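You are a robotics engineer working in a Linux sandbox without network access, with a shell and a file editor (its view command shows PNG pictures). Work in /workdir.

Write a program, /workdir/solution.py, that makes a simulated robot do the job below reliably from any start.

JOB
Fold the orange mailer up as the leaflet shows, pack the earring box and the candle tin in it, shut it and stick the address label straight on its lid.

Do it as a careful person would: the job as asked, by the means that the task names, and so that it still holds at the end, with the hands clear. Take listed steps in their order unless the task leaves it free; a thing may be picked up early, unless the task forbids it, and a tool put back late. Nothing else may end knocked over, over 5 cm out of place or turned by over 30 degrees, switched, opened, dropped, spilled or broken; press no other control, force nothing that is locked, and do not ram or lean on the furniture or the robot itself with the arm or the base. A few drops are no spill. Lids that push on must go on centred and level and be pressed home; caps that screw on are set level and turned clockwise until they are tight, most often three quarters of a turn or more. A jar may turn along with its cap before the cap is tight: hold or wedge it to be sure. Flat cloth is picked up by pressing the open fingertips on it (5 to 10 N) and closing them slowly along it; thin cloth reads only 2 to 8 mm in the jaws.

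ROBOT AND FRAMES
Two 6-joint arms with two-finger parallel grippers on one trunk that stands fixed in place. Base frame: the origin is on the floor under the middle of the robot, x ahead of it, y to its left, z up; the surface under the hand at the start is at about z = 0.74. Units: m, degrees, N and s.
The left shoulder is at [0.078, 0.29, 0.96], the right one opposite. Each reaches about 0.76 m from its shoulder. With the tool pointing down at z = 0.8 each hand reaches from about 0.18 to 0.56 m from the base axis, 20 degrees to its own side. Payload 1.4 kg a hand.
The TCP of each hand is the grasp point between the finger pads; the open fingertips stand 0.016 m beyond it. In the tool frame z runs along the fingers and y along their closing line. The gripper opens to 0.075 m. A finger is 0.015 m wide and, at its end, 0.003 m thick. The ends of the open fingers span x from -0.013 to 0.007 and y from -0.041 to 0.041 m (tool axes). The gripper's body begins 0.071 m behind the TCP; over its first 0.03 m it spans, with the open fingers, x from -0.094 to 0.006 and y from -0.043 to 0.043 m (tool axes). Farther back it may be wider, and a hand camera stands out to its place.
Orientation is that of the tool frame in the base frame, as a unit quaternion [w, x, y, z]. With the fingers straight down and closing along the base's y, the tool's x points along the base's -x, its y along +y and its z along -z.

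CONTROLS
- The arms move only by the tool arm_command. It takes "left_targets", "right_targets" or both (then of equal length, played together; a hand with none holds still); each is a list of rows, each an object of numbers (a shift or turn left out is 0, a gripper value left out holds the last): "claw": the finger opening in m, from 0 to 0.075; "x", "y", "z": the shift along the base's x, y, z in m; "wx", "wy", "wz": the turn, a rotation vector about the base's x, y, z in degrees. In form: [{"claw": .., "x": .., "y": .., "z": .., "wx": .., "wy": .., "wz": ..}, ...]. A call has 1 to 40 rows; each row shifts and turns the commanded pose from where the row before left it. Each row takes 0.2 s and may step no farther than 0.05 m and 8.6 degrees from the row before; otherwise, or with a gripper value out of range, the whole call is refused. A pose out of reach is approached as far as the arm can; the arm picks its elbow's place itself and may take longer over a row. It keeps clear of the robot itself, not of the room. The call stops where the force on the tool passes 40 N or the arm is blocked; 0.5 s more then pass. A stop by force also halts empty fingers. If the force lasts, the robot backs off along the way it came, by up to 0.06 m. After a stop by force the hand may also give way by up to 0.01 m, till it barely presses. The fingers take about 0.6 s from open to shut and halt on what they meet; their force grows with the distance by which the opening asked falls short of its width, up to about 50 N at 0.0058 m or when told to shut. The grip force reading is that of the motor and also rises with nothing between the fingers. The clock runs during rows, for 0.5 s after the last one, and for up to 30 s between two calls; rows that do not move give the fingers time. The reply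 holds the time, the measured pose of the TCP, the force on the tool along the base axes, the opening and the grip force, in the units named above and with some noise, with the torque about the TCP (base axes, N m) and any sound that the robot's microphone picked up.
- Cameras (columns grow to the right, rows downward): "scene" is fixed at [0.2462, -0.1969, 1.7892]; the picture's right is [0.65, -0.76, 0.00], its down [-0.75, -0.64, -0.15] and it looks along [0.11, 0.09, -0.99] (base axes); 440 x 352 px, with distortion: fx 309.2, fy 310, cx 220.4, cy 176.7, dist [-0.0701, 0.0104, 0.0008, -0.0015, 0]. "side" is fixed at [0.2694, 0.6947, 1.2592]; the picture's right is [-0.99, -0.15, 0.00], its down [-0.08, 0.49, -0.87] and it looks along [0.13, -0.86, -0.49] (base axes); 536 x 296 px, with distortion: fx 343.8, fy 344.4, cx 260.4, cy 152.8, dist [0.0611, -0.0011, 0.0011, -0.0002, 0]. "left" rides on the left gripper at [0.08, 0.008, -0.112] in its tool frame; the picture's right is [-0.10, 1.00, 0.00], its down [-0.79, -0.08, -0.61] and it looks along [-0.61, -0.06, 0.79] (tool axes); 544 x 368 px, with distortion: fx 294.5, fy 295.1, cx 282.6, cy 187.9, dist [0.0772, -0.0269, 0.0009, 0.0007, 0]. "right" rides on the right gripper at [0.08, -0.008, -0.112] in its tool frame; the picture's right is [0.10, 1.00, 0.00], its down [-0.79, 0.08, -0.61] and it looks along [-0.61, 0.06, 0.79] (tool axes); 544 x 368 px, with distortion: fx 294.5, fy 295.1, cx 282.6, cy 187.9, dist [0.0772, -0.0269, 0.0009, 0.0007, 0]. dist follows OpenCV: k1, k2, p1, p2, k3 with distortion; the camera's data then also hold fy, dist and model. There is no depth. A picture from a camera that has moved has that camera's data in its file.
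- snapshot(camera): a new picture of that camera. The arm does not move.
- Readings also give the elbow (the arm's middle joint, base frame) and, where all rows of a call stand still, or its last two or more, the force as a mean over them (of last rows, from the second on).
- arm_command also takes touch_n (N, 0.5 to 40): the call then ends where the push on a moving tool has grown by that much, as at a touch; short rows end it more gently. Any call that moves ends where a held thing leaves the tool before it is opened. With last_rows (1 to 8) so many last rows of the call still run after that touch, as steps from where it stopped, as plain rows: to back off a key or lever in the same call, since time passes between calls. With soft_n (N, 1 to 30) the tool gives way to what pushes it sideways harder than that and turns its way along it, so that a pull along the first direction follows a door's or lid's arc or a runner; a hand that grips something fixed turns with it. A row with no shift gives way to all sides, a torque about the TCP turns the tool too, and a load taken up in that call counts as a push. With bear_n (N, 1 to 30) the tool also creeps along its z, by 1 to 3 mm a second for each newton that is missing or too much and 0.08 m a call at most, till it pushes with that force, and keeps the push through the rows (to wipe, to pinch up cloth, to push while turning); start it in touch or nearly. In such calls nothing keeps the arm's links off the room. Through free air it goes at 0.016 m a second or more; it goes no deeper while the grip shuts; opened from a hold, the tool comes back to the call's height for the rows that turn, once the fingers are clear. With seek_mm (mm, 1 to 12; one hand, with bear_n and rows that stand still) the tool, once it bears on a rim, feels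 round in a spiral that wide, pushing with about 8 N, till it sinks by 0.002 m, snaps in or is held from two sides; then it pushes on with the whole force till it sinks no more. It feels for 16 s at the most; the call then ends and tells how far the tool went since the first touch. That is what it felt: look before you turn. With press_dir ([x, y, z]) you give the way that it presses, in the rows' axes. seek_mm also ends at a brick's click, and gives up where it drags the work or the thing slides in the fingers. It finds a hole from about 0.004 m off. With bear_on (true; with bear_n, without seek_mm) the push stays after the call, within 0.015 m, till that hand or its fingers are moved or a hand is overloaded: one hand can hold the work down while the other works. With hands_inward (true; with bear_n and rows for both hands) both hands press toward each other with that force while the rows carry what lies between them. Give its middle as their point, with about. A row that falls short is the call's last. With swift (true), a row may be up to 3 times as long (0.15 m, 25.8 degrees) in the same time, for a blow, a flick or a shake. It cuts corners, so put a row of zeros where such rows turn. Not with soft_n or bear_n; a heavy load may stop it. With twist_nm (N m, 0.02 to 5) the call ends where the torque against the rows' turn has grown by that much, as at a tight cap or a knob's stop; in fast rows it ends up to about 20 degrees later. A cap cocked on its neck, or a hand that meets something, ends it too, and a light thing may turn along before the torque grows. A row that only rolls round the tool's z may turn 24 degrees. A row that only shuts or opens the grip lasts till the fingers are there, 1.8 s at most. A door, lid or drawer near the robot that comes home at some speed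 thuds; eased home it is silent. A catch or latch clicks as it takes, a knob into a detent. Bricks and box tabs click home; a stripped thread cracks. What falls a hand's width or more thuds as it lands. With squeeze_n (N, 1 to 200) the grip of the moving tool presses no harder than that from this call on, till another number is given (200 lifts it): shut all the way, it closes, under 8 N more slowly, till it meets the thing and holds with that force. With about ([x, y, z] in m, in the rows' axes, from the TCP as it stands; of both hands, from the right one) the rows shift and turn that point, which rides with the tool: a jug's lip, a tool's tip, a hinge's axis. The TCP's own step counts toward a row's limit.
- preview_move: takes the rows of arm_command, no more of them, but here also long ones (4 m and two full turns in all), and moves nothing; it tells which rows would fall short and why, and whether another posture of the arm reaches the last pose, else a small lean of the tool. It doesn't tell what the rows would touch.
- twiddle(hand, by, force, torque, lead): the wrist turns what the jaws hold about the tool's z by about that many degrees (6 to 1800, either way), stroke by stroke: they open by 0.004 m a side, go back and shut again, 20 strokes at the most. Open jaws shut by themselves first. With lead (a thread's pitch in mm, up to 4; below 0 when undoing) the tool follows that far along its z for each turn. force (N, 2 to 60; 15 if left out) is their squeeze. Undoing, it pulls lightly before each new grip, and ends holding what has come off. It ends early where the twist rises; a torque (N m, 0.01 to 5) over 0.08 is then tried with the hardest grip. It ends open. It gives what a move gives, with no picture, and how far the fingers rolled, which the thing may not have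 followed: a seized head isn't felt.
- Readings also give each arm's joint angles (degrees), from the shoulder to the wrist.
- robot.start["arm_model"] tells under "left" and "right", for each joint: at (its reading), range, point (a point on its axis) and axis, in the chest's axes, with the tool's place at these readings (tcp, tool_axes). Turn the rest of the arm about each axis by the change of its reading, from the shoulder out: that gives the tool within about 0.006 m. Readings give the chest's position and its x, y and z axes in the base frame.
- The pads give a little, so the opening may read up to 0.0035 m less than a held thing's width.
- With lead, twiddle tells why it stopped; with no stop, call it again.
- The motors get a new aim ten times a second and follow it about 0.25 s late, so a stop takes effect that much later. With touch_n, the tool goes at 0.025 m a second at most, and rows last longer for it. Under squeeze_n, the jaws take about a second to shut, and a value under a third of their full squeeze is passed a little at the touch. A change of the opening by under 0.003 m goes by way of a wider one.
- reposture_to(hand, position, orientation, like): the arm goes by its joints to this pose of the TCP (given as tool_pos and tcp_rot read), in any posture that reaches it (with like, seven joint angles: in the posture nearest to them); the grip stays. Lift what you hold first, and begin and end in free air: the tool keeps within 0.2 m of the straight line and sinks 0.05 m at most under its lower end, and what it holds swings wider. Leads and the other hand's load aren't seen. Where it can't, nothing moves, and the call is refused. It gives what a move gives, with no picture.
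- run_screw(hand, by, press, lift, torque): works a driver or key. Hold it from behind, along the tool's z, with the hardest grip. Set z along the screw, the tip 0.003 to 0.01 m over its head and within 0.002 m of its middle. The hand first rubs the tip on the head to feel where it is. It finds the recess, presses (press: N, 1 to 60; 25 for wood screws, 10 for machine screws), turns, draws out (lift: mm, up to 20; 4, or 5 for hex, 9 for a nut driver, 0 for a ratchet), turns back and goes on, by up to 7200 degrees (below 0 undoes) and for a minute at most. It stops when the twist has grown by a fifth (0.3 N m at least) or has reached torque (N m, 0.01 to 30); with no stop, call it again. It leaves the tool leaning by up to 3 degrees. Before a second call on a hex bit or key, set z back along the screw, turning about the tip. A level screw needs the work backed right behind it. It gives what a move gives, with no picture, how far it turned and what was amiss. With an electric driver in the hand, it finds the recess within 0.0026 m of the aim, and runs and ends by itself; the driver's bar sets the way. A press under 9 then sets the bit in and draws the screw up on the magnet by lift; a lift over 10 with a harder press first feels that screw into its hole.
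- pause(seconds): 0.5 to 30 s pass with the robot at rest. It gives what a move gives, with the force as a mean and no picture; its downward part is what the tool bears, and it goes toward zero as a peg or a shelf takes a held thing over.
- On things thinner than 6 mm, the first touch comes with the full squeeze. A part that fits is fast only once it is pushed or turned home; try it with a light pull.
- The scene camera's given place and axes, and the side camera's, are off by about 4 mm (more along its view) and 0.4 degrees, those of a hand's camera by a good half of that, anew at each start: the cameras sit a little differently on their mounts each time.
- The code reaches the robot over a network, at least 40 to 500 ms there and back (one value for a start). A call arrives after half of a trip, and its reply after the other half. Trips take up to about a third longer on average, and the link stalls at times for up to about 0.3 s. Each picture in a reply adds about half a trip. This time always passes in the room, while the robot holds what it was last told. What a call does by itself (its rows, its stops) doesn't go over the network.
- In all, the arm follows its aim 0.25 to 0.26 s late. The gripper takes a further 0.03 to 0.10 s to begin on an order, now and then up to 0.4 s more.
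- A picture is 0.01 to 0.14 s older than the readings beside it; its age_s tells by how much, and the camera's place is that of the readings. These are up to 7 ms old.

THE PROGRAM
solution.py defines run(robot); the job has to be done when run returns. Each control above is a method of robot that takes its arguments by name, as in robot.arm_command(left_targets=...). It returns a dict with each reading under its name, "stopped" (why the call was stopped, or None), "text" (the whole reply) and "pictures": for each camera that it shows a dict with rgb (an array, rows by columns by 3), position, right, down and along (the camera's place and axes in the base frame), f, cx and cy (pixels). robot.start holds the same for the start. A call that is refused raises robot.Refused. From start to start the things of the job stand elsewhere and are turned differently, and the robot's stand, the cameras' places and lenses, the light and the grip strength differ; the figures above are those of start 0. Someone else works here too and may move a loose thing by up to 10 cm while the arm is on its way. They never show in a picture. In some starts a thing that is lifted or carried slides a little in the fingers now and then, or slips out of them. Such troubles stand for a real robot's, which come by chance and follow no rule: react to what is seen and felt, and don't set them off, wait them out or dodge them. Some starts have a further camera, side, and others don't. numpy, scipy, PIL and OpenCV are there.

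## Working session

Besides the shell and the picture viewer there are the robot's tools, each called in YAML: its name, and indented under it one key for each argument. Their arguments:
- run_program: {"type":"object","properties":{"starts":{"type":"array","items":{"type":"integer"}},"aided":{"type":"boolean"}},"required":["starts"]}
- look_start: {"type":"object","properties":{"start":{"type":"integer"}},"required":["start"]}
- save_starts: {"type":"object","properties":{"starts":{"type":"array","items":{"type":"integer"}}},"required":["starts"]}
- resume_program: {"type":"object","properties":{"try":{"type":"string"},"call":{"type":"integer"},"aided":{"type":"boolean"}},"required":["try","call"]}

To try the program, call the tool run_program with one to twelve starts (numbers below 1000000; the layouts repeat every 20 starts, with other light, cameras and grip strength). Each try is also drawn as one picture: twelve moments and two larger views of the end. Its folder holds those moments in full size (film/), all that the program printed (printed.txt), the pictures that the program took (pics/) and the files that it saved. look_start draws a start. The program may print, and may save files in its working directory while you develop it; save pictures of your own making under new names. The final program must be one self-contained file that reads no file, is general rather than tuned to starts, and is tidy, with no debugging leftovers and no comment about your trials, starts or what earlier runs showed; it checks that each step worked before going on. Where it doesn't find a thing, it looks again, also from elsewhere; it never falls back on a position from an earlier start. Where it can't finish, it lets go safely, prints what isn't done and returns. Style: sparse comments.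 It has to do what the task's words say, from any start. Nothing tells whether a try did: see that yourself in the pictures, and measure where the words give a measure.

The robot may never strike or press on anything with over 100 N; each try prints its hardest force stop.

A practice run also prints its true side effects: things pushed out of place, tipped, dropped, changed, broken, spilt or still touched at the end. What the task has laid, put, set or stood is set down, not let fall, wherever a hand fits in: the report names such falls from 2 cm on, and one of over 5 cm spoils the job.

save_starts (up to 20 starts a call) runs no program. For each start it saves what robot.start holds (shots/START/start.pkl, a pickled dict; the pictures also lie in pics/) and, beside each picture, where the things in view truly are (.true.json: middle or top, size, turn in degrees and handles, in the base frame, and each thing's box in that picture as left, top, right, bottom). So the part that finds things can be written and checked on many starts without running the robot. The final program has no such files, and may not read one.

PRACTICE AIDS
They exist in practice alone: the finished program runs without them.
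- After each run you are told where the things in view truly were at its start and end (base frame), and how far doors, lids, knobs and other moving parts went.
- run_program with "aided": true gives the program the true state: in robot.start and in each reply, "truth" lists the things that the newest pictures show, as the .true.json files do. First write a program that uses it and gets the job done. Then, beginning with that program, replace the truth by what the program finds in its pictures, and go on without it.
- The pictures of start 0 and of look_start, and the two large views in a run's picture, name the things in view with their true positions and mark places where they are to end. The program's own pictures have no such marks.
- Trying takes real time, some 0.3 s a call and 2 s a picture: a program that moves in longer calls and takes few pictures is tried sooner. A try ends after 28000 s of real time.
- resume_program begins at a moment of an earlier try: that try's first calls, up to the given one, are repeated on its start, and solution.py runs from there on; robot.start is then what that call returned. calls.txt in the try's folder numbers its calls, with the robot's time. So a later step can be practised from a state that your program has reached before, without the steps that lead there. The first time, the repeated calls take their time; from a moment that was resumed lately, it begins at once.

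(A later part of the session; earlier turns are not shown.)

run_program:
  starts: [17,13,18,3]
  aided: true

```text
start 17: the program ran to its end; ended at 202 s after 139 calls; force stops 0; side effects: none; picture: runs/056_start17/film.png
truly, at the start (base frame, m): orange mailer middle [0.376, -0.01, 0.741], turned -97.0 degrees; earring box middle [0.351, 0.301, 0.748], turned -130.0 degrees; orange mailer inside top [0.38, -0.011, 0.743], turned -97.0 degrees; candle tin middle [0.451, 0.268, 0.748], turned -139.0 degrees; address label middle [0.388, -0.325, 0.815], turned -88.0 degrees; orange mailer right front ear middle [0.285, -0.102, 0.741], turned to -0.0 degrees (shut 90.0, open 0.0); orange mailer front wall middle [0.296, 0.0, 0.741], turned to 0.0 degrees (shut 90.0, open 0.0); orange mailer right outer wall middle [0.362, -0.122, 0.741], turned to -0.0 degrees (shut 90.0, open 0.0); orange mailer right wall top middle [0.358, -0.154, 0.741], turned to -0.0 degrees (shut 90.0, open 0.0); orange mailer right inner wall middle [0.354, -0.185, 0.741], turned to -0.0 degrees (shut 90.0, open 0.0); orange mailer left inner wall middle [0.398, 0.165, 0.741], turned to -0.0 degrees (shut 90.0, open 0.0); orange mailer left wall top middle [0.394, 0.134, 0.741], turned to -0.0 degrees (shut 90.0, open 0.0); orange mailer left front ear middle [0.31, 0.101, 0.741], turned to -0.0 degrees (shut 90.0, open 0.0); orange mailer left outer wall middle [0.39, 0.102, 0.741], turned to -0.0 degrees (shut 90.0, open 0.0); orange mailer right back ear middle [0.442, -0.121, 0.741], turned to 0.0 degrees (shut 90.0, open 0.0); orange mailer back wall middle [0.456, -0.02, 0.741], turned to -0.0 degrees (shut 90.0, open 0.0)
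truly, at the end (base frame, m): orange mailer middle [0.404, 0.132, 0.784], turned 2.0 degrees; earring box middle [0.436, 0.402, 0.748], turned -167.0 degrees; orange mailer inside top [0.404, 0.136, 0.782], turned 2.0 degrees; candle tin middle [0.329, 0.472, 0.748], turned -106.0 degrees; address label middle [0.388, -0.325, 0.815], turned -88.0 degrees; orange mailer front wall middle [0.405, 0.086, 0.85], turned to 0.8 degrees (shut 90.0, open 0.0); orange mailer left front ear middle [0.303, 0.084, 0.849], turned to 0.2 degrees (shut 90.0, open 0.0); orange mailer right front ear middle [0.507, 0.09, 0.849], turned to 0.2 degrees (shut 90.0, open 0.0); orange mailer left outer wall middle [0.291, 0.129, 0.784], turned to 0.1 degrees (shut 90.0, open 0.0); orange mailer left wall top middle [0.259, 0.128, 0.784], turned to -0.0 degrees (shut 90.0, open 0.0); orange mailer back wall middle [0.402, 0.191, 0.742], turned to 54.3 degrees (shut 90.0, open 0.0); orange mailer left back ear middle [0.3, 0.187, 0.742], turned to 0.3 degrees (shut 90.0, open 0.0); orange mailer left lid wing middle [0.307, 0.267, 0.742], turned to 0.6 degrees (shut 90.0, open 0.0); orange mailer lid middle [0.4, 0.27, 0.742], turned to 0.2 degrees (shut 90.0, open 0.0); orange mailer right outer wall middle [0.516, 0.136, 0.784], turned to 0.4 degrees (shut 90.0, open 0.0); orange mailer left inner wall middle [0.228, 0.127, 0.784], turned to -0.0 degrees (shut 90.0, open 0.0)
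truly, parts that move: orange mailer right front ear turns from 90 (shut) to 0 (open) degrees: -0 at the start, -0 to 0.2 on the way, 0.2 at the end; orange mailer front wall turns from 90 (shut) to 0 (open) degrees: 0 at the start, 0 to 7.7 on the way, 0.8 at the end; orange mailer right outer wall turns from 90 (shut) to 0 (open) degrees: -0 at the start, -0 to 0.7 on the way, 0.4 at the end; orange mailer right wall top turns from 90 (shut) to 0 (open) degrees: -0 at the start, -0 to 0.1 on the way, 0 at the end; orange mailer right inner wall turns from 90 (shut) to 0 (open) degrees: -0 at the start, -0 to -0 on the way, 0 at the end; orange mailer left inner wall turns from 90 (shut) to 0 (open) degrees: -0 at the start, -0 to -0 on the way, -0 at the end; orange mailer left wall top turns from 90 (shut) to 0 (open) degrees: -0 at the start, -0 to -0 on the way, -0 at the end; orange mailer left front ear turns from 90 (shut) to 0 (open) degrees: -0 at the start, -0 to 0.2 on the way, 0.2 at the end
a move was stopped: out of reach
the mailer cannot be brought within reach
the mailer cannot be brought within reach
the mailer cannot be brought within reach
the mailer has not taken the fold
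gave up at creasing the back wall

start 13: the program ran to its end; ended at 194 s after 122 calls; force stops 0; side effects: none; picture: runs/056_start13/film.png
truly, at the start (base frame, m): orange mailer middle [0.394, 0.019, 0.741], turned -64.0 degrees; earring box middle [0.353, 0.428, 0.748], turned -166.0 degrees; orange mailer inside top [0.398, 0.02, 0.743], turned -64.0 degrees; candle tin middle [0.437, 0.301, 0.748], turned -103.0 degrees; address label middle [0.59, -0.266, 0.815], turned -105.0 degrees; orange mailer left inner wall middle [0.317, 0.177, 0.741], turned to -0.0 degrees (shut 90.0, open 0.0); orange mailer front wall middle [0.322, -0.016, 0.741], turned to 0.0 degrees (shut 90.0, open 0.0); orange mailer left wall top middle [0.331, 0.149, 0.741], turned to -0.0 degrees (shut 90.0, open 0.0); orange mailer right front ear middle [0.368, -0.108, 0.741], turned to -0.0 degrees (shut 90.0, open 0.0); orange mailer left outer wall middle [0.345, 0.12, 0.741], turned to -0.0 degrees (shut 90.0, open 0.0); orange mailer left back ear middle [0.421, 0.145, 0.741], turned to 0.0 degrees (shut 90.0, open 0.0); orange mailer left front ear middle [0.278, 0.076, 0.741], turned to -0.0 degrees (shut 90.0, open 0.0); orange mailer right outer wall middle [0.443, -0.083, 0.741], turned to -0.0 degrees (shut 90.0, open 0.0); orange mailer left lid wing middle [0.497, 0.172, 0.741], turned to 0.0 degrees (shut 90.0, open 0.0); orange mailer right wall top middle [0.457, -0.112, 0.741], turned to -0.0 degrees (shut 90.0, open 0.0); orange mailer right inner wall middle [0.471, -0.14, 0.741], turned to -0.0 degrees (shut 90.0, open 0.0)
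truly, at the end (base frame, m): orange mailer middle [0.397, 0.102, 0.787], turned -3.0 degrees; earring box middle [0.353, 0.428, 0.748], turned -166.0 degrees; orange mailer inside top [0.397, 0.106, 0.784], turned -3.0 degrees; candle tin middle [0.47, 0.383, 0.748], turned -91.0 degrees; address label middle [0.59, -0.266, 0.815], turned -105.0 degrees; orange mailer front wall middle [0.395, 0.063, 0.856], turned to 1.4 degrees (shut 90.0, open 0.0); orange mailer left front ear middle [0.292, 0.07, 0.855], turned to 0.1 degrees (shut 90.0, open 0.0); orange mailer right front ear middle [0.497, 0.058, 0.855], turned to 0.1 degrees (shut 90.0, open 0.0); orange mailer left outer wall middle [0.285, 0.109, 0.787], turned to 0.7 degrees (shut 90.0, open 0.0); orange mailer left wall top middle [0.252, 0.112, 0.787], turned to 0.0 degrees (shut 90.0, open 0.0); orange mailer left back ear middle [0.298, 0.162, 0.742], turned to 0.3 degrees (shut 90.0, open 0.0); orange mailer left lid wing middle [0.312, 0.242, 0.742], turned to 0.6 degrees (shut 90.0, open 0.0); orange mailer back wall middle [0.4, 0.157, 0.742], turned to 59.6 degrees (shut 90.0, open 0.0); orange mailer lid middle [0.405, 0.236, 0.742], turned to 0.4 degrees (shut 90.0, open 0.0); orange mailer right outer wall middle [0.509, 0.096, 0.787], turned to 0.2 degrees (shut 90.0, open 0.0); orange mailer left inner wall middle [0.221, 0.114, 0.787], turned to 0.0 degrees (shut 90.0, open 0.0)
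truly, parts that move: orange mailer left inner wall turns from 90 (shut) to 0 (open) degrees: -0 at the start, -0 to -0 on the way, 0 at the end; orange mailer front wall turns from 90 (shut) to 0 (open) degrees: 0 at the start, 0 to 7.6 on the way, 1.4 at the end; orange mailer left wall top turns from 90 (shut) to 0 (open) degrees: -0 at the start, -0 to -0 on the way, 0 at the end; orange mailer right front ear turns from 90 (shut) to 0 (open) degrees: -0 at the start, -0 to 0.1 on the way, 0.1 at the end; orange mailer left outer wall turns from 90 (shut) to 0 (open) degrees: -0 at the start, -0 to 0.7 on the way, 0.7 at the end; orange mailer left back ear turns from 90 (shut) to 0 (open) degrees: 0 at the start, 0 to 0.3 on the way, 0.3 at the end; orange mailer left front ear turns from 90 (shut) to 0 (open) degrees: -0 at the start, -0 to 0.1 on the way, 0.1 at the end; orange mailer right outer wall turns from 90 (shut) to 0 (open) degrees: -0 at the start, -0 to 0.5 on the way, 0.2 at the end
a move was stopped: out of reach
the mailer cannot be brought within reach
the mailer cannot be brought within reach
the mailer cannot be brought within reach
the mailer has not taken the fold
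gave up at creasing the back wall

start 18: the program ran to its end; ended at 337 s after 167 calls; force stops 0; side effects: none; picture: runs/056_start18/film.png
truly, at the start (base frame, m): orange mailer middle [0.509, 0.044, 0.741], turned -155.0 degrees; earring box middle [0.462, 0.196, 0.748], turned -129.0 degrees; orange mailer inside top [0.51, 0.04, 0.743], turned -155.0 degrees; candle tin middle [0.495, 0.286, 0.748], turned -175.0 degrees; address label middle [0.524, -0.39, 0.815], turned -97.0 degrees; orange mailer right inner wall middle [0.35, -0.032, 0.741], turned to -0.0 degrees (shut 90.0, open 0.0); orange mailer right wall top middle [0.378, -0.019, 0.741], turned to -0.0 degrees (shut 90.0, open 0.0); chimney middle [0.459, 0.455, 0.76], turned -90.0 degrees; chimney middle [0.459, 0.505, 0.76], turned -90.0 degrees; gravestone middle [0.459, 0.57, 0.766], turned -90.0 degrees; orange mailer right outer wall middle [0.407, -0.005, 0.741], turned to -0.0 degrees (shut 90.0, open 0.0); orange mailer right back ear middle [0.45, -0.072, 0.741], turned to 0.0 degrees (shut 90.0, open 0.0); roof bat middle [0.517, 0.475, 0.775], turned -90.0 degrees; orange mailer right front ear middle [0.382, 0.071, 0.741], turned to -0.0 degrees (shut 90.0, open 0.0); dead tree middle [0.517, 0.56, 0.778], turned -90.0 degrees; post holder middle [0.517, 0.515, 0.747], turned -90.0 degrees
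truly, at the end (base frame, m): orange mailer middle [0.502, 0.204, 0.752], turned 135.0 degrees; earring box middle [0.383, 0.369, 0.748], turned -33.0 degrees; orange mailer inside top [0.499, 0.201, 0.753], turned 135.0 degrees; candle tin middle [0.495, 0.286, 0.748], turned -175.0 degrees; address label middle [0.524, -0.39, 0.815], turned -97.0 degrees; orange mailer right lid wing middle [0.361, 0.194, 0.835], turned to 0.4 degrees (shut 90.0, open 0.0); orange mailer tuck flap middle [0.398, 0.099, 0.897], turned to -5.4 degrees (shut 90.0, open 0.0); orange mailer lid middle [0.427, 0.129, 0.834], turned to -1.3 degrees (shut 90.0, open 0.0); orange mailer right back ear middle [0.383, 0.23, 0.765], turned to -0.9 degrees (shut 90.0, open 0.0); orange mailer left lid wing middle [0.494, 0.063, 0.835], turned to 0.2 degrees (shut 90.0, open 0.0); orange mailer right wall top middle [0.398, 0.305, 0.754], turned to 0.3 degrees (shut 90.0, open 0.0); orange mailer right inner wall middle [0.375, 0.327, 0.755], turned to 0.2 degrees (shut 90.0, open 0.0); orange mailer right outer wall middle [0.421, 0.283, 0.753], turned to 1.5 degrees (shut 90.0, open 0.0); orange mailer back wall middle [0.456, 0.158, 0.767], turned to 71.4 degrees (shut 90.0, open 0.0); orange mailer right front ear middle [0.47, 0.318, 0.788], turned to 0.1 degrees (shut 90.0, open 0.0); orange mailer front wall middle [0.544, 0.247, 0.79], turned to 59.0 degrees (shut 90.0, open 0.0)
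truly, parts that move: orange mailer right inner wall turns from 90 (shut) to 0 (open) degrees: -0 at the start, -0 to 0.2 on the way, 0.2 at the end; orange mailer right wall top turns from 90 (shut) to 0 (open) degrees: -0 at the start, -0 to 0.3 on the way, 0.3 at the end; orange mailer right outer wall turns from 90 (shut) to 0 (open) degrees: -0 at the start, -0.4 to 1.5 on the way, 1.5 at the end; orange mailer right back ear turns from 90 (shut) to 0 (open) degrees: 0 at the start, -0.9 to 0.3 on the way, -0.9 at the end; orange mailer right front ear turns from 90 (shut) to 0 (open) degrees: -0 at the start, -0 to 0.1 on the way, 0.1 at the end; orange mailer right lid wing turns from 90 (shut) to 0 (open) degrees: 0 at the start, 0 to 0.5 on the way, 0.4 at the end; orange mailer back wall turns from 90 (shut) to 0 (open) degrees: -0 at the start, -0 to 138.1 on the way, 71.4 at the end; orange mailer front wall turns from 90 (shut) to 0 (open) degrees: 0 at the start, 0 to 105.3 on the way, 59 at the end
the front wall is not between the fingers
the mailer does not look as it should
the mailer has been moved
a move through free air was stopped: out of reach
the mailer has not taken the fold
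gave up at the right ears

start 3: the program ran to its end; ended at 341 s after 191 calls; force stops 0; side effects: none; picture: runs/056_start3/film.png
truly, at the start (base frame, m): orange mailer middle [0.395, -0.127, 0.741], turned 54.0 degrees; earring box middle [0.526, 0.298, 0.748], turned 3.0 degrees; orange mailer inside top [0.392, -0.125, 0.743], turned 54.0 degrees; candle tin middle [0.352, 0.142, 0.748], turned -50.0 degrees; address label middle [0.501, -0.37, 0.815], turned -57.0 degrees; orange mailer left outer wall middle [0.328, -0.218, 0.741], turned to -0.0 degrees (shut 90.0, open 0.0); orange mailer left wall top middle [0.309, -0.244, 0.741], turned to -0.0 degrees (shut 90.0, open 0.0); orange mailer left back ear middle [0.271, -0.163, 0.741], turned to 0.0 degrees (shut 90.0, open 0.0); orange mailer left front ear middle [0.398, -0.257, 0.741], turned to -0.0 degrees (shut 90.0, open 0.0); orange mailer left inner wall middle [0.291, -0.269, 0.741], turned to 0.0 degrees (shut 90.0, open 0.0); orange mailer back wall middle [0.33, -0.08, 0.741], turned to -0.0 degrees (shut 90.0, open 0.0); orange mailer front wall middle [0.46, -0.175, 0.741], turned to 0.0 degrees (shut 90.0, open 0.0); orange mailer right lid wing middle [0.321, 0.042, 0.741], turned to 0.0 degrees (shut 90.0, open 0.0); orange mailer tuck flap middle [0.206, 0.012, 0.741], turned to -0.0 degrees (shut 90.0, open 0.0); orange mailer left lid wing middle [0.211, -0.108, 0.741], turned to -0.0 degrees (shut 90.0, open 0.0); orange mailer lid middle [0.267, -0.033, 0.741], turned to -0.0 degrees (shut 90.0, open 0.0)
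truly, at the end (base frame, m): orange mailer middle [0.416, 0.017, 0.741], turned -89.0 degrees; earring box middle [0.526, 0.298, 0.748], turned 3.0 degrees; orange mailer inside top [0.42, 0.017, 0.743], turned -89.0 degrees; candle tin middle [0.338, 0.434, 0.748], turned 5.0 degrees; address label middle [0.501, -0.37, 0.815], turned -57.0 degrees; orange mailer left front ear middle [0.37, 0.095, 0.777], turned to 93.4 degrees (shut 90.0, open 0.0); orange mailer right front ear middle [0.371, -0.063, 0.777], turned to 92.7 degrees (shut 90.0, open 0.0); orange mailer left back ear middle [0.457, 0.098, 0.776], turned to 87.2 degrees (shut 90.0, open 0.0); orange mailer left lid wing middle [0.509, 0.111, 0.841], turned to 0.5 degrees (shut 90.0, open 0.0); orange mailer front wall middle [0.351, 0.016, 0.766], turned to 60.2 degrees (shut 90.0, open 0.0); orange mailer left outer wall middle [0.415, 0.129, 0.742], turned to 0.3 degrees (shut 90.0, open 0.0); orange mailer lid middle [0.51, 0.018, 0.841], turned to -0.2 degrees (shut 90.0, open 0.0); orange mailer right back ear middle [0.459, -0.064, 0.776], turned to 87.4 degrees (shut 90.0, open 0.0); orange mailer left wall top middle [0.415, 0.162, 0.742], turned to -0.3 degrees (shut 90.0, open 0.0); orange mailer right lid wing middle [0.511, -0.076, 0.841], turned to 0.2 degrees (shut 90.0, open 0.0); orange mailer right outer wall middle [0.417, -0.096, 0.742], turned to 0.2 degrees (shut 90.0, open 0.0)
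truly, parts that move: orange mailer left outer wall turns from 90 (shut) to 0 (open) degrees: -0 at the start, -7.3 to 0.6 on the way, 0.3 at the end; orange mailer left wall top turns from 90 (shut) to 0 (open) degrees: -0 at the start, -0.5 to 1.4 on the way, -0.3 at the end; orange mailer left back ear turns from 90 (shut) to 0 (open) degrees: 0 at the start, -4.5 to 152.9 on the way, 87.2 at the end; orange mailer left front ear turns from 90 (shut) to 0 (open) degrees: -0 at the start, -0 to 162.2 on the way, 93.4 at the end; orange mailer left inner wall turns from 90 (shut) to 0 (open) degrees: 0 at the start, -0.7 to 0 on the way, -0.4 at the end; orange mailer back wall turns from 90 (shut) to 0 (open) degrees: -0 at the start, -0 to 138.9 on the way, 66.5 at the end; orange mailer front wall turns from 90 (shut) to 0 (open) degrees: 0 at the start, 0 to 105.2 on the way, 60.2 at the end; orange mailer right lid wing turns from 90 (shut) to 0 (open) degrees: 0 at the start, -0.1 to 0.2 on the way, 0.2 at the end
reached the end
```

```bash
cd /workdir; cut -c1-200 runs/056_start3/log.txt
```

```text
== 0 finding the things call 0 t 0 cpu 1
  SEEK 49 earring box (533 299 3) (526 298 8 3 0)
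  SEEK 49 candle tin (359 144 -4) (352 142 8 -50 0)
  SEEK 49 address label (505 -369 -58) (501 -370 75 -57 0)
  room 267.0 -528.0
== 1 raising the back wall call 49 t 61 cpu 7
    55 l(191 207 30) e(-0 1 -2) F(-0 2 1) o71.9 | (-3 4 1) 
    56 l(192 196 4) e(-1 4 -1) F(-0 3 4) o71.8 | (-3 4 1) 
    57 l(192 196 4) e(-1 0 -1) F(-1 1 1) o46.0 | (-3 4 1) 
    58 l(192 196 42) e(-2 2 -1) F(1 -2 -1) o46.0 | (-3 4 1) 
    62 l(423 378 24) e(1 1 -1) F(-1 0 1) o46.0 | (-3 4 1) 
    63 l(423 378 4) e(-4 3 -1) F(-1 1 5) o46.0 | (-3 4 1) 
    64 l(423 378 4) e(-4 4 -1) F(-2 1 4) o55.1 | (-3 4 1) 
    65 l(410 385 96) e(2 -0 2) F(-1 1 -1) o55.1 | (-3 4 1) 
  SHOVE 65 (400 -127 53) (380 20 -0)
  LOOK 67 (397 -128 54)   | true (-0 2 0)  | cpu 0.1
    68 r(-60 -85 13) e(1 1 0) F(0 -0 1) o3.1 l(85 165 13) e(-1 0 -0) F(-0 -1 1) o2.4 | (-3 4 1) 
    69 r(-60 -85 3) e(0 2 -0) F(0 -2 6) o3.1 l(85 165 3) e(0 1 1) F(-0 0 7) o2.4 | (-3 4 1) 
    70 r(2 101 3) e(1 -2 0) F(-3 -3 7) o2.6 l(289 133 3) e(-4 2 1) F(-5 4 6) o2.5 | (75 84 -41) 
    71 r(-60 -85 53) e(2 -2 1) F(-0 0 -1) o3.0 l(85 165 53) e(0 -2 0) F(-1 -1 -1) o2.4 | (-3 -35 12) 
  LOOK 76 l r (381 -13 12)   | true (-4 -1 0)  | cpu 0.5
  AT 76 (381 -13 12) s 1 leeway 21
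  LOOK 78 (380 -17 12)   | true (-2 2 0)  | cpu 0.1
    81 r(30 -120 9) e(-2 -0 -1) F(-1 -1 0) o72.2 l(-20 98 13) e(1 -1 1) F(-2 1 2) o1.3 | (-4 -1 0) 
    82 l(-20 98 3) e(3 0 -2) F(1 8 25) o0.2 | (-4 -1 0) 
    83 r(30 -108 0) e(-3 -4 -1) F(0 -4 5) o72.1 | (-4 -1 0) 
    84 r(30 -77 93) e(-4 1 -2) F(-3 -10 4) o72.7 | (-5 -1 -0) t33 F8 B32
    85 r(30 -133 36) e(-2 -2 -0) F(1 -0 2) o62.1 | (-5 -2 -0) t6 B6
    86 r(30 -86 10) e(-2 -0 -0) F(2 -2 0) o62.0 | (-5 -2 -0) t13 B13
    87 r(30 119 122) e(-2 2 -1) F(-7 -5 -0) o48.1 | (-5 -2 -0) t120 F4 B119 o--5
    88 r(30 -73 161) e(-1 -1 -2) F(-2 -0 -1) o48.1 | (-5 -2 -0) t58 B58
    89 l(-20 138 58) e(1 -2 0) F(2 -1 -2) o1.1 | (-5 -2 -0) t55 B55
  LOOK 94 l r (381 -17 12) ob B56 | true (-5 2 -0) t55 B55 | cpu 0.7
== 2 creasing the back wall call 94 t 139 cpu 11
  AT 94 (381 -17 12) s 1 leeway 29
  LOOK 96 (382 -16 12) ob B55 | true (-5 1 -0) t55 B55 | cpu 0.1
    97 r(20 -52 91) e(0 -0 -0) F(-1 0 1) o3.1 l(-0 245 13) e(0 2 -1) F(-2 0 2) o3.0 | (-5 2 -0) t55 B55
    98 l(-0 245 3) e(0 4 0) F(0 2 19) o2.6 | (-5 2 -0) t55 B54
    99 r(20 168 72) e(-2 1 5) F(-5 -5 4) o2.7 | (-4 98 -0) t149 F6 B138 L11
    101 r(20 -53 180) e(-2 -0 -2) F(0 1 -1) o3.1 | (-3 98 1) t149 B137 L10 b--4 o--7
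    102 l(-0 260 63) e(1 -2 2) F(1 -1 -1) o3.1 | (5 0 2) t82 B82
  LOOK 107 l r (391 -15 14) ob B82 | true (-4 1 -0) t82 B82 | cpu 0.8
== 3 the front wall call 107 t 186 cpu 12
  AT 107 (391 -15 14) s 1 leeway 30
  LOOK 110 (390 -16 14) ob B83 | true (-3 46 -0) t82 B82 | cpu 0.1
    113 r(32 35 119) e(0 1 -2) F(1 0 0) o40.0 | (-4 1 -0) t82 B82
    114 r(32 35 119) e(-0 1 -4) F(1 -0 1) o2.0 | (-4 1 -0) t81 B81
    115 r(32 -47 17) e(-1 2 -4) F(-3 -2 5) o2.0 | (-4 2 -0) F105 B71
    117 r(32 -57 17) e(-1 0 -4) F(3 1 -1) o2.0 | (-4 -2 -0) F70 B71
    118 r(32 -57 17) e(-1 -1 -3) F(2 1 -0) o49.7 | (-4 -2 -0) F60 B71
    119 r(32 -84 91) e(-0 -0 -3) F(-0 -0 -1) o49.7 | (-4 -2 -0) F60 B71
  LOOK 125 l r (392 -18 14)  F61 B71 | true (-5 1 0) F60 B71 | cpu 0.8
== 4 the right ears call 125 t 218 cpu 13
  SHOVE 125 (392 -18 14) (400 20 -90)
  LOOK 128 (393 -20 15)  F57 B71 | true (-5 4 -1) F60 B71 | cpu 0.1
    131 l(-44 -69 19) e(-1 1 -1) F(0 -2 -0) o45.6 | (-5 1 0) F60 B71
    132 l(-44 -52 19) e(-1 -2 2) F(1 -6 -0) o2.2 | (-5 -2 0) F89 B71
    133 l(-23 90 19) e(4 -4 4) F(-1 0 -0) o2.2 | (16 31 -103) F88 B72
    134 l(-44 -57 19) e(2 1 1) F(0 2 -2) o38.2 | (5 5 0) F60 B72
    135 l(-73 -60 85) e(0 0 3) F(0 -0 -2) o38.2 | (5 5 0) F60 B72
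  LOOK 140 l r (410 16 -90)  F60 B73 | true (1 -5 0) F60 B72 | cpu 0.2
  AT 140 (410 16 -90) s 1 leeway 29
  LOOK 142 (411 16 -90)  F60 B73 | true (1 -6 0) F60 B72 | cpu 0.1
    143 l(-44 -69 19) e(1 1 0) F(-1 -1 1) o45.9 | (1 -5 0) F60 B72
    144 l(-44 -52 19) e(0 2 2) F(-1 -2 1) o2.3 | (3 -4 0) F88 B71
    145 l(-44 -52 19) e(-2 2 -1) F(1 -1 13) o2.3 | (2 -4 0) F90 B71
  LOOK 147 r (412 15 -90)  F89 B72 | true (1 -6 0) F90 B71 | cpu 0.1
    151 r(112 67 14) e(-2 1 3) F(-0 3 -1) o2.5 | (1 -6 0) F90 b+4
    152 r(51 30 14) e(-6 9 12) F(2 -3 2) o2.5 | (1 -6 0) F90 B65 b+153
    154 r(112 -67 14) e(-4 -1 4) F(1 -2 2) o2.3 | (1 -6 0) F90 B66 b+88
    155 r(51 -30 14) e(0 -4 3) F(4 3 2) o2.6 | (1 -6 0) F90 B66 f+161 b+88
    157 r(160 -15 70) e(-3 -0 4) F(-0 0 -1) o2.4 | (1 -6 0) F90 B66 f+93 b+88
    158 l(-45 -59 19) e(-0 -1 -1) F(0 3 -1) o37.6 | (1 -2 -1) F60 f+93 b+88
    159 l(-75 -62 85) e(-1 0 1) F(1 0 -1) o37.6 | (1 -2 -1) F60 f+93 b+88
  LOOK 164 l r (415 15 -91)  F61 B67 f+93 b+87 | true (1 -5 0) F60 f+93 b+88 | cpu 1.3
== 5 the left ears call 164 t 285 cpu 16
  AT 164 (415 15 -91) s -1 leeway 30
  LOOK 167 (415 14 -91)  F60 B67 f+93 b+87 | true (0 -5 0) F60 B67 f+93 b+88 | cpu 0.1
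    170 r(44 -69 19) e(-1 2 1) F(0 0 1) o45.9 | (1 -5 0) F60 B67 f+93 b+88
    171 r(44 -52 19) e(-2 3 3) F(1 -2 1) o2.0 | (-2 -3 0) F89 B68 f+93 b+88
    172 r(44 -52 19) e(-1 2 1) F(-0 -1 14) o2.0 | (-2 -3 0) F90 B68 f+93 b+88
  LOOK 174 l (418 17 -91)  F89 B68 f+93 b+87 | true (0 -6 -0) F90 B68 f+93 b+88 | cpu 0.1
    178 l(-112 67 14) e(1 -2 1) F(-1 4 -3) o2.0 | (0 -6 -0) F90 f+93 b+87 b-6
    179 l(-51 30 14) e(4 8 12) F(-0 -1 0) o2.0 | (0 -6 1) F90 B65 f+93 b+87 b-153
    181 l(-112 -67 14) e(3 -1 4) F(-1 0 0) o2.0 | (0 -6 -0) F90 B66 f+93 b+87 b-87
    182 l(-51 -30 14) e(-1 -3 4) F(-3 6 -0) o1.9 | (0 -6 -0) F90 B66 f+93 b+87 f-162 b-87
    184 l(-160 -15 70) e(2 -1 5) F(1 -1 -1) o2.0 | (0 -6 1) F90 B66 f+93 b+87 f-94 b-87
    185 r(46 -60 19) e(0 -0 -1) F(-2 1 0) o38.0 | (0 -2 2) F60 f+93 b+87 f-93 b-87
    186 r(75 -64 85) e(-0 1 1) F(1 -0 -0) o38.0 | (0 -2 2) F60 f+93 b+87 f-93 b-87
  LOOK 191 l r (421 18 -90)  F61 B67 f+93 b+87 f-93 b-87 | true (1 -5 1) F60 f+93 b+87 f-93 b-87 | cpu 1.1
END 191 340.0
```

```bash
cd /workdir; ls; ls runs | tail -8; wc -l src/*.py dev/wrap.py
```

```text
dev
pics
runs
shots
solution.py
src
start0
v
055_start6
055_start7
055_start8
055_start9
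056_start13
056_start17
056_start18
056_start3
    59 src/card.py
   473 src/core.py
   282 src/hands.py
   289 src/plan.py
   425 src/task.py
   450 src/vision.py
    75 dev/wrap.py
  2053 total
```

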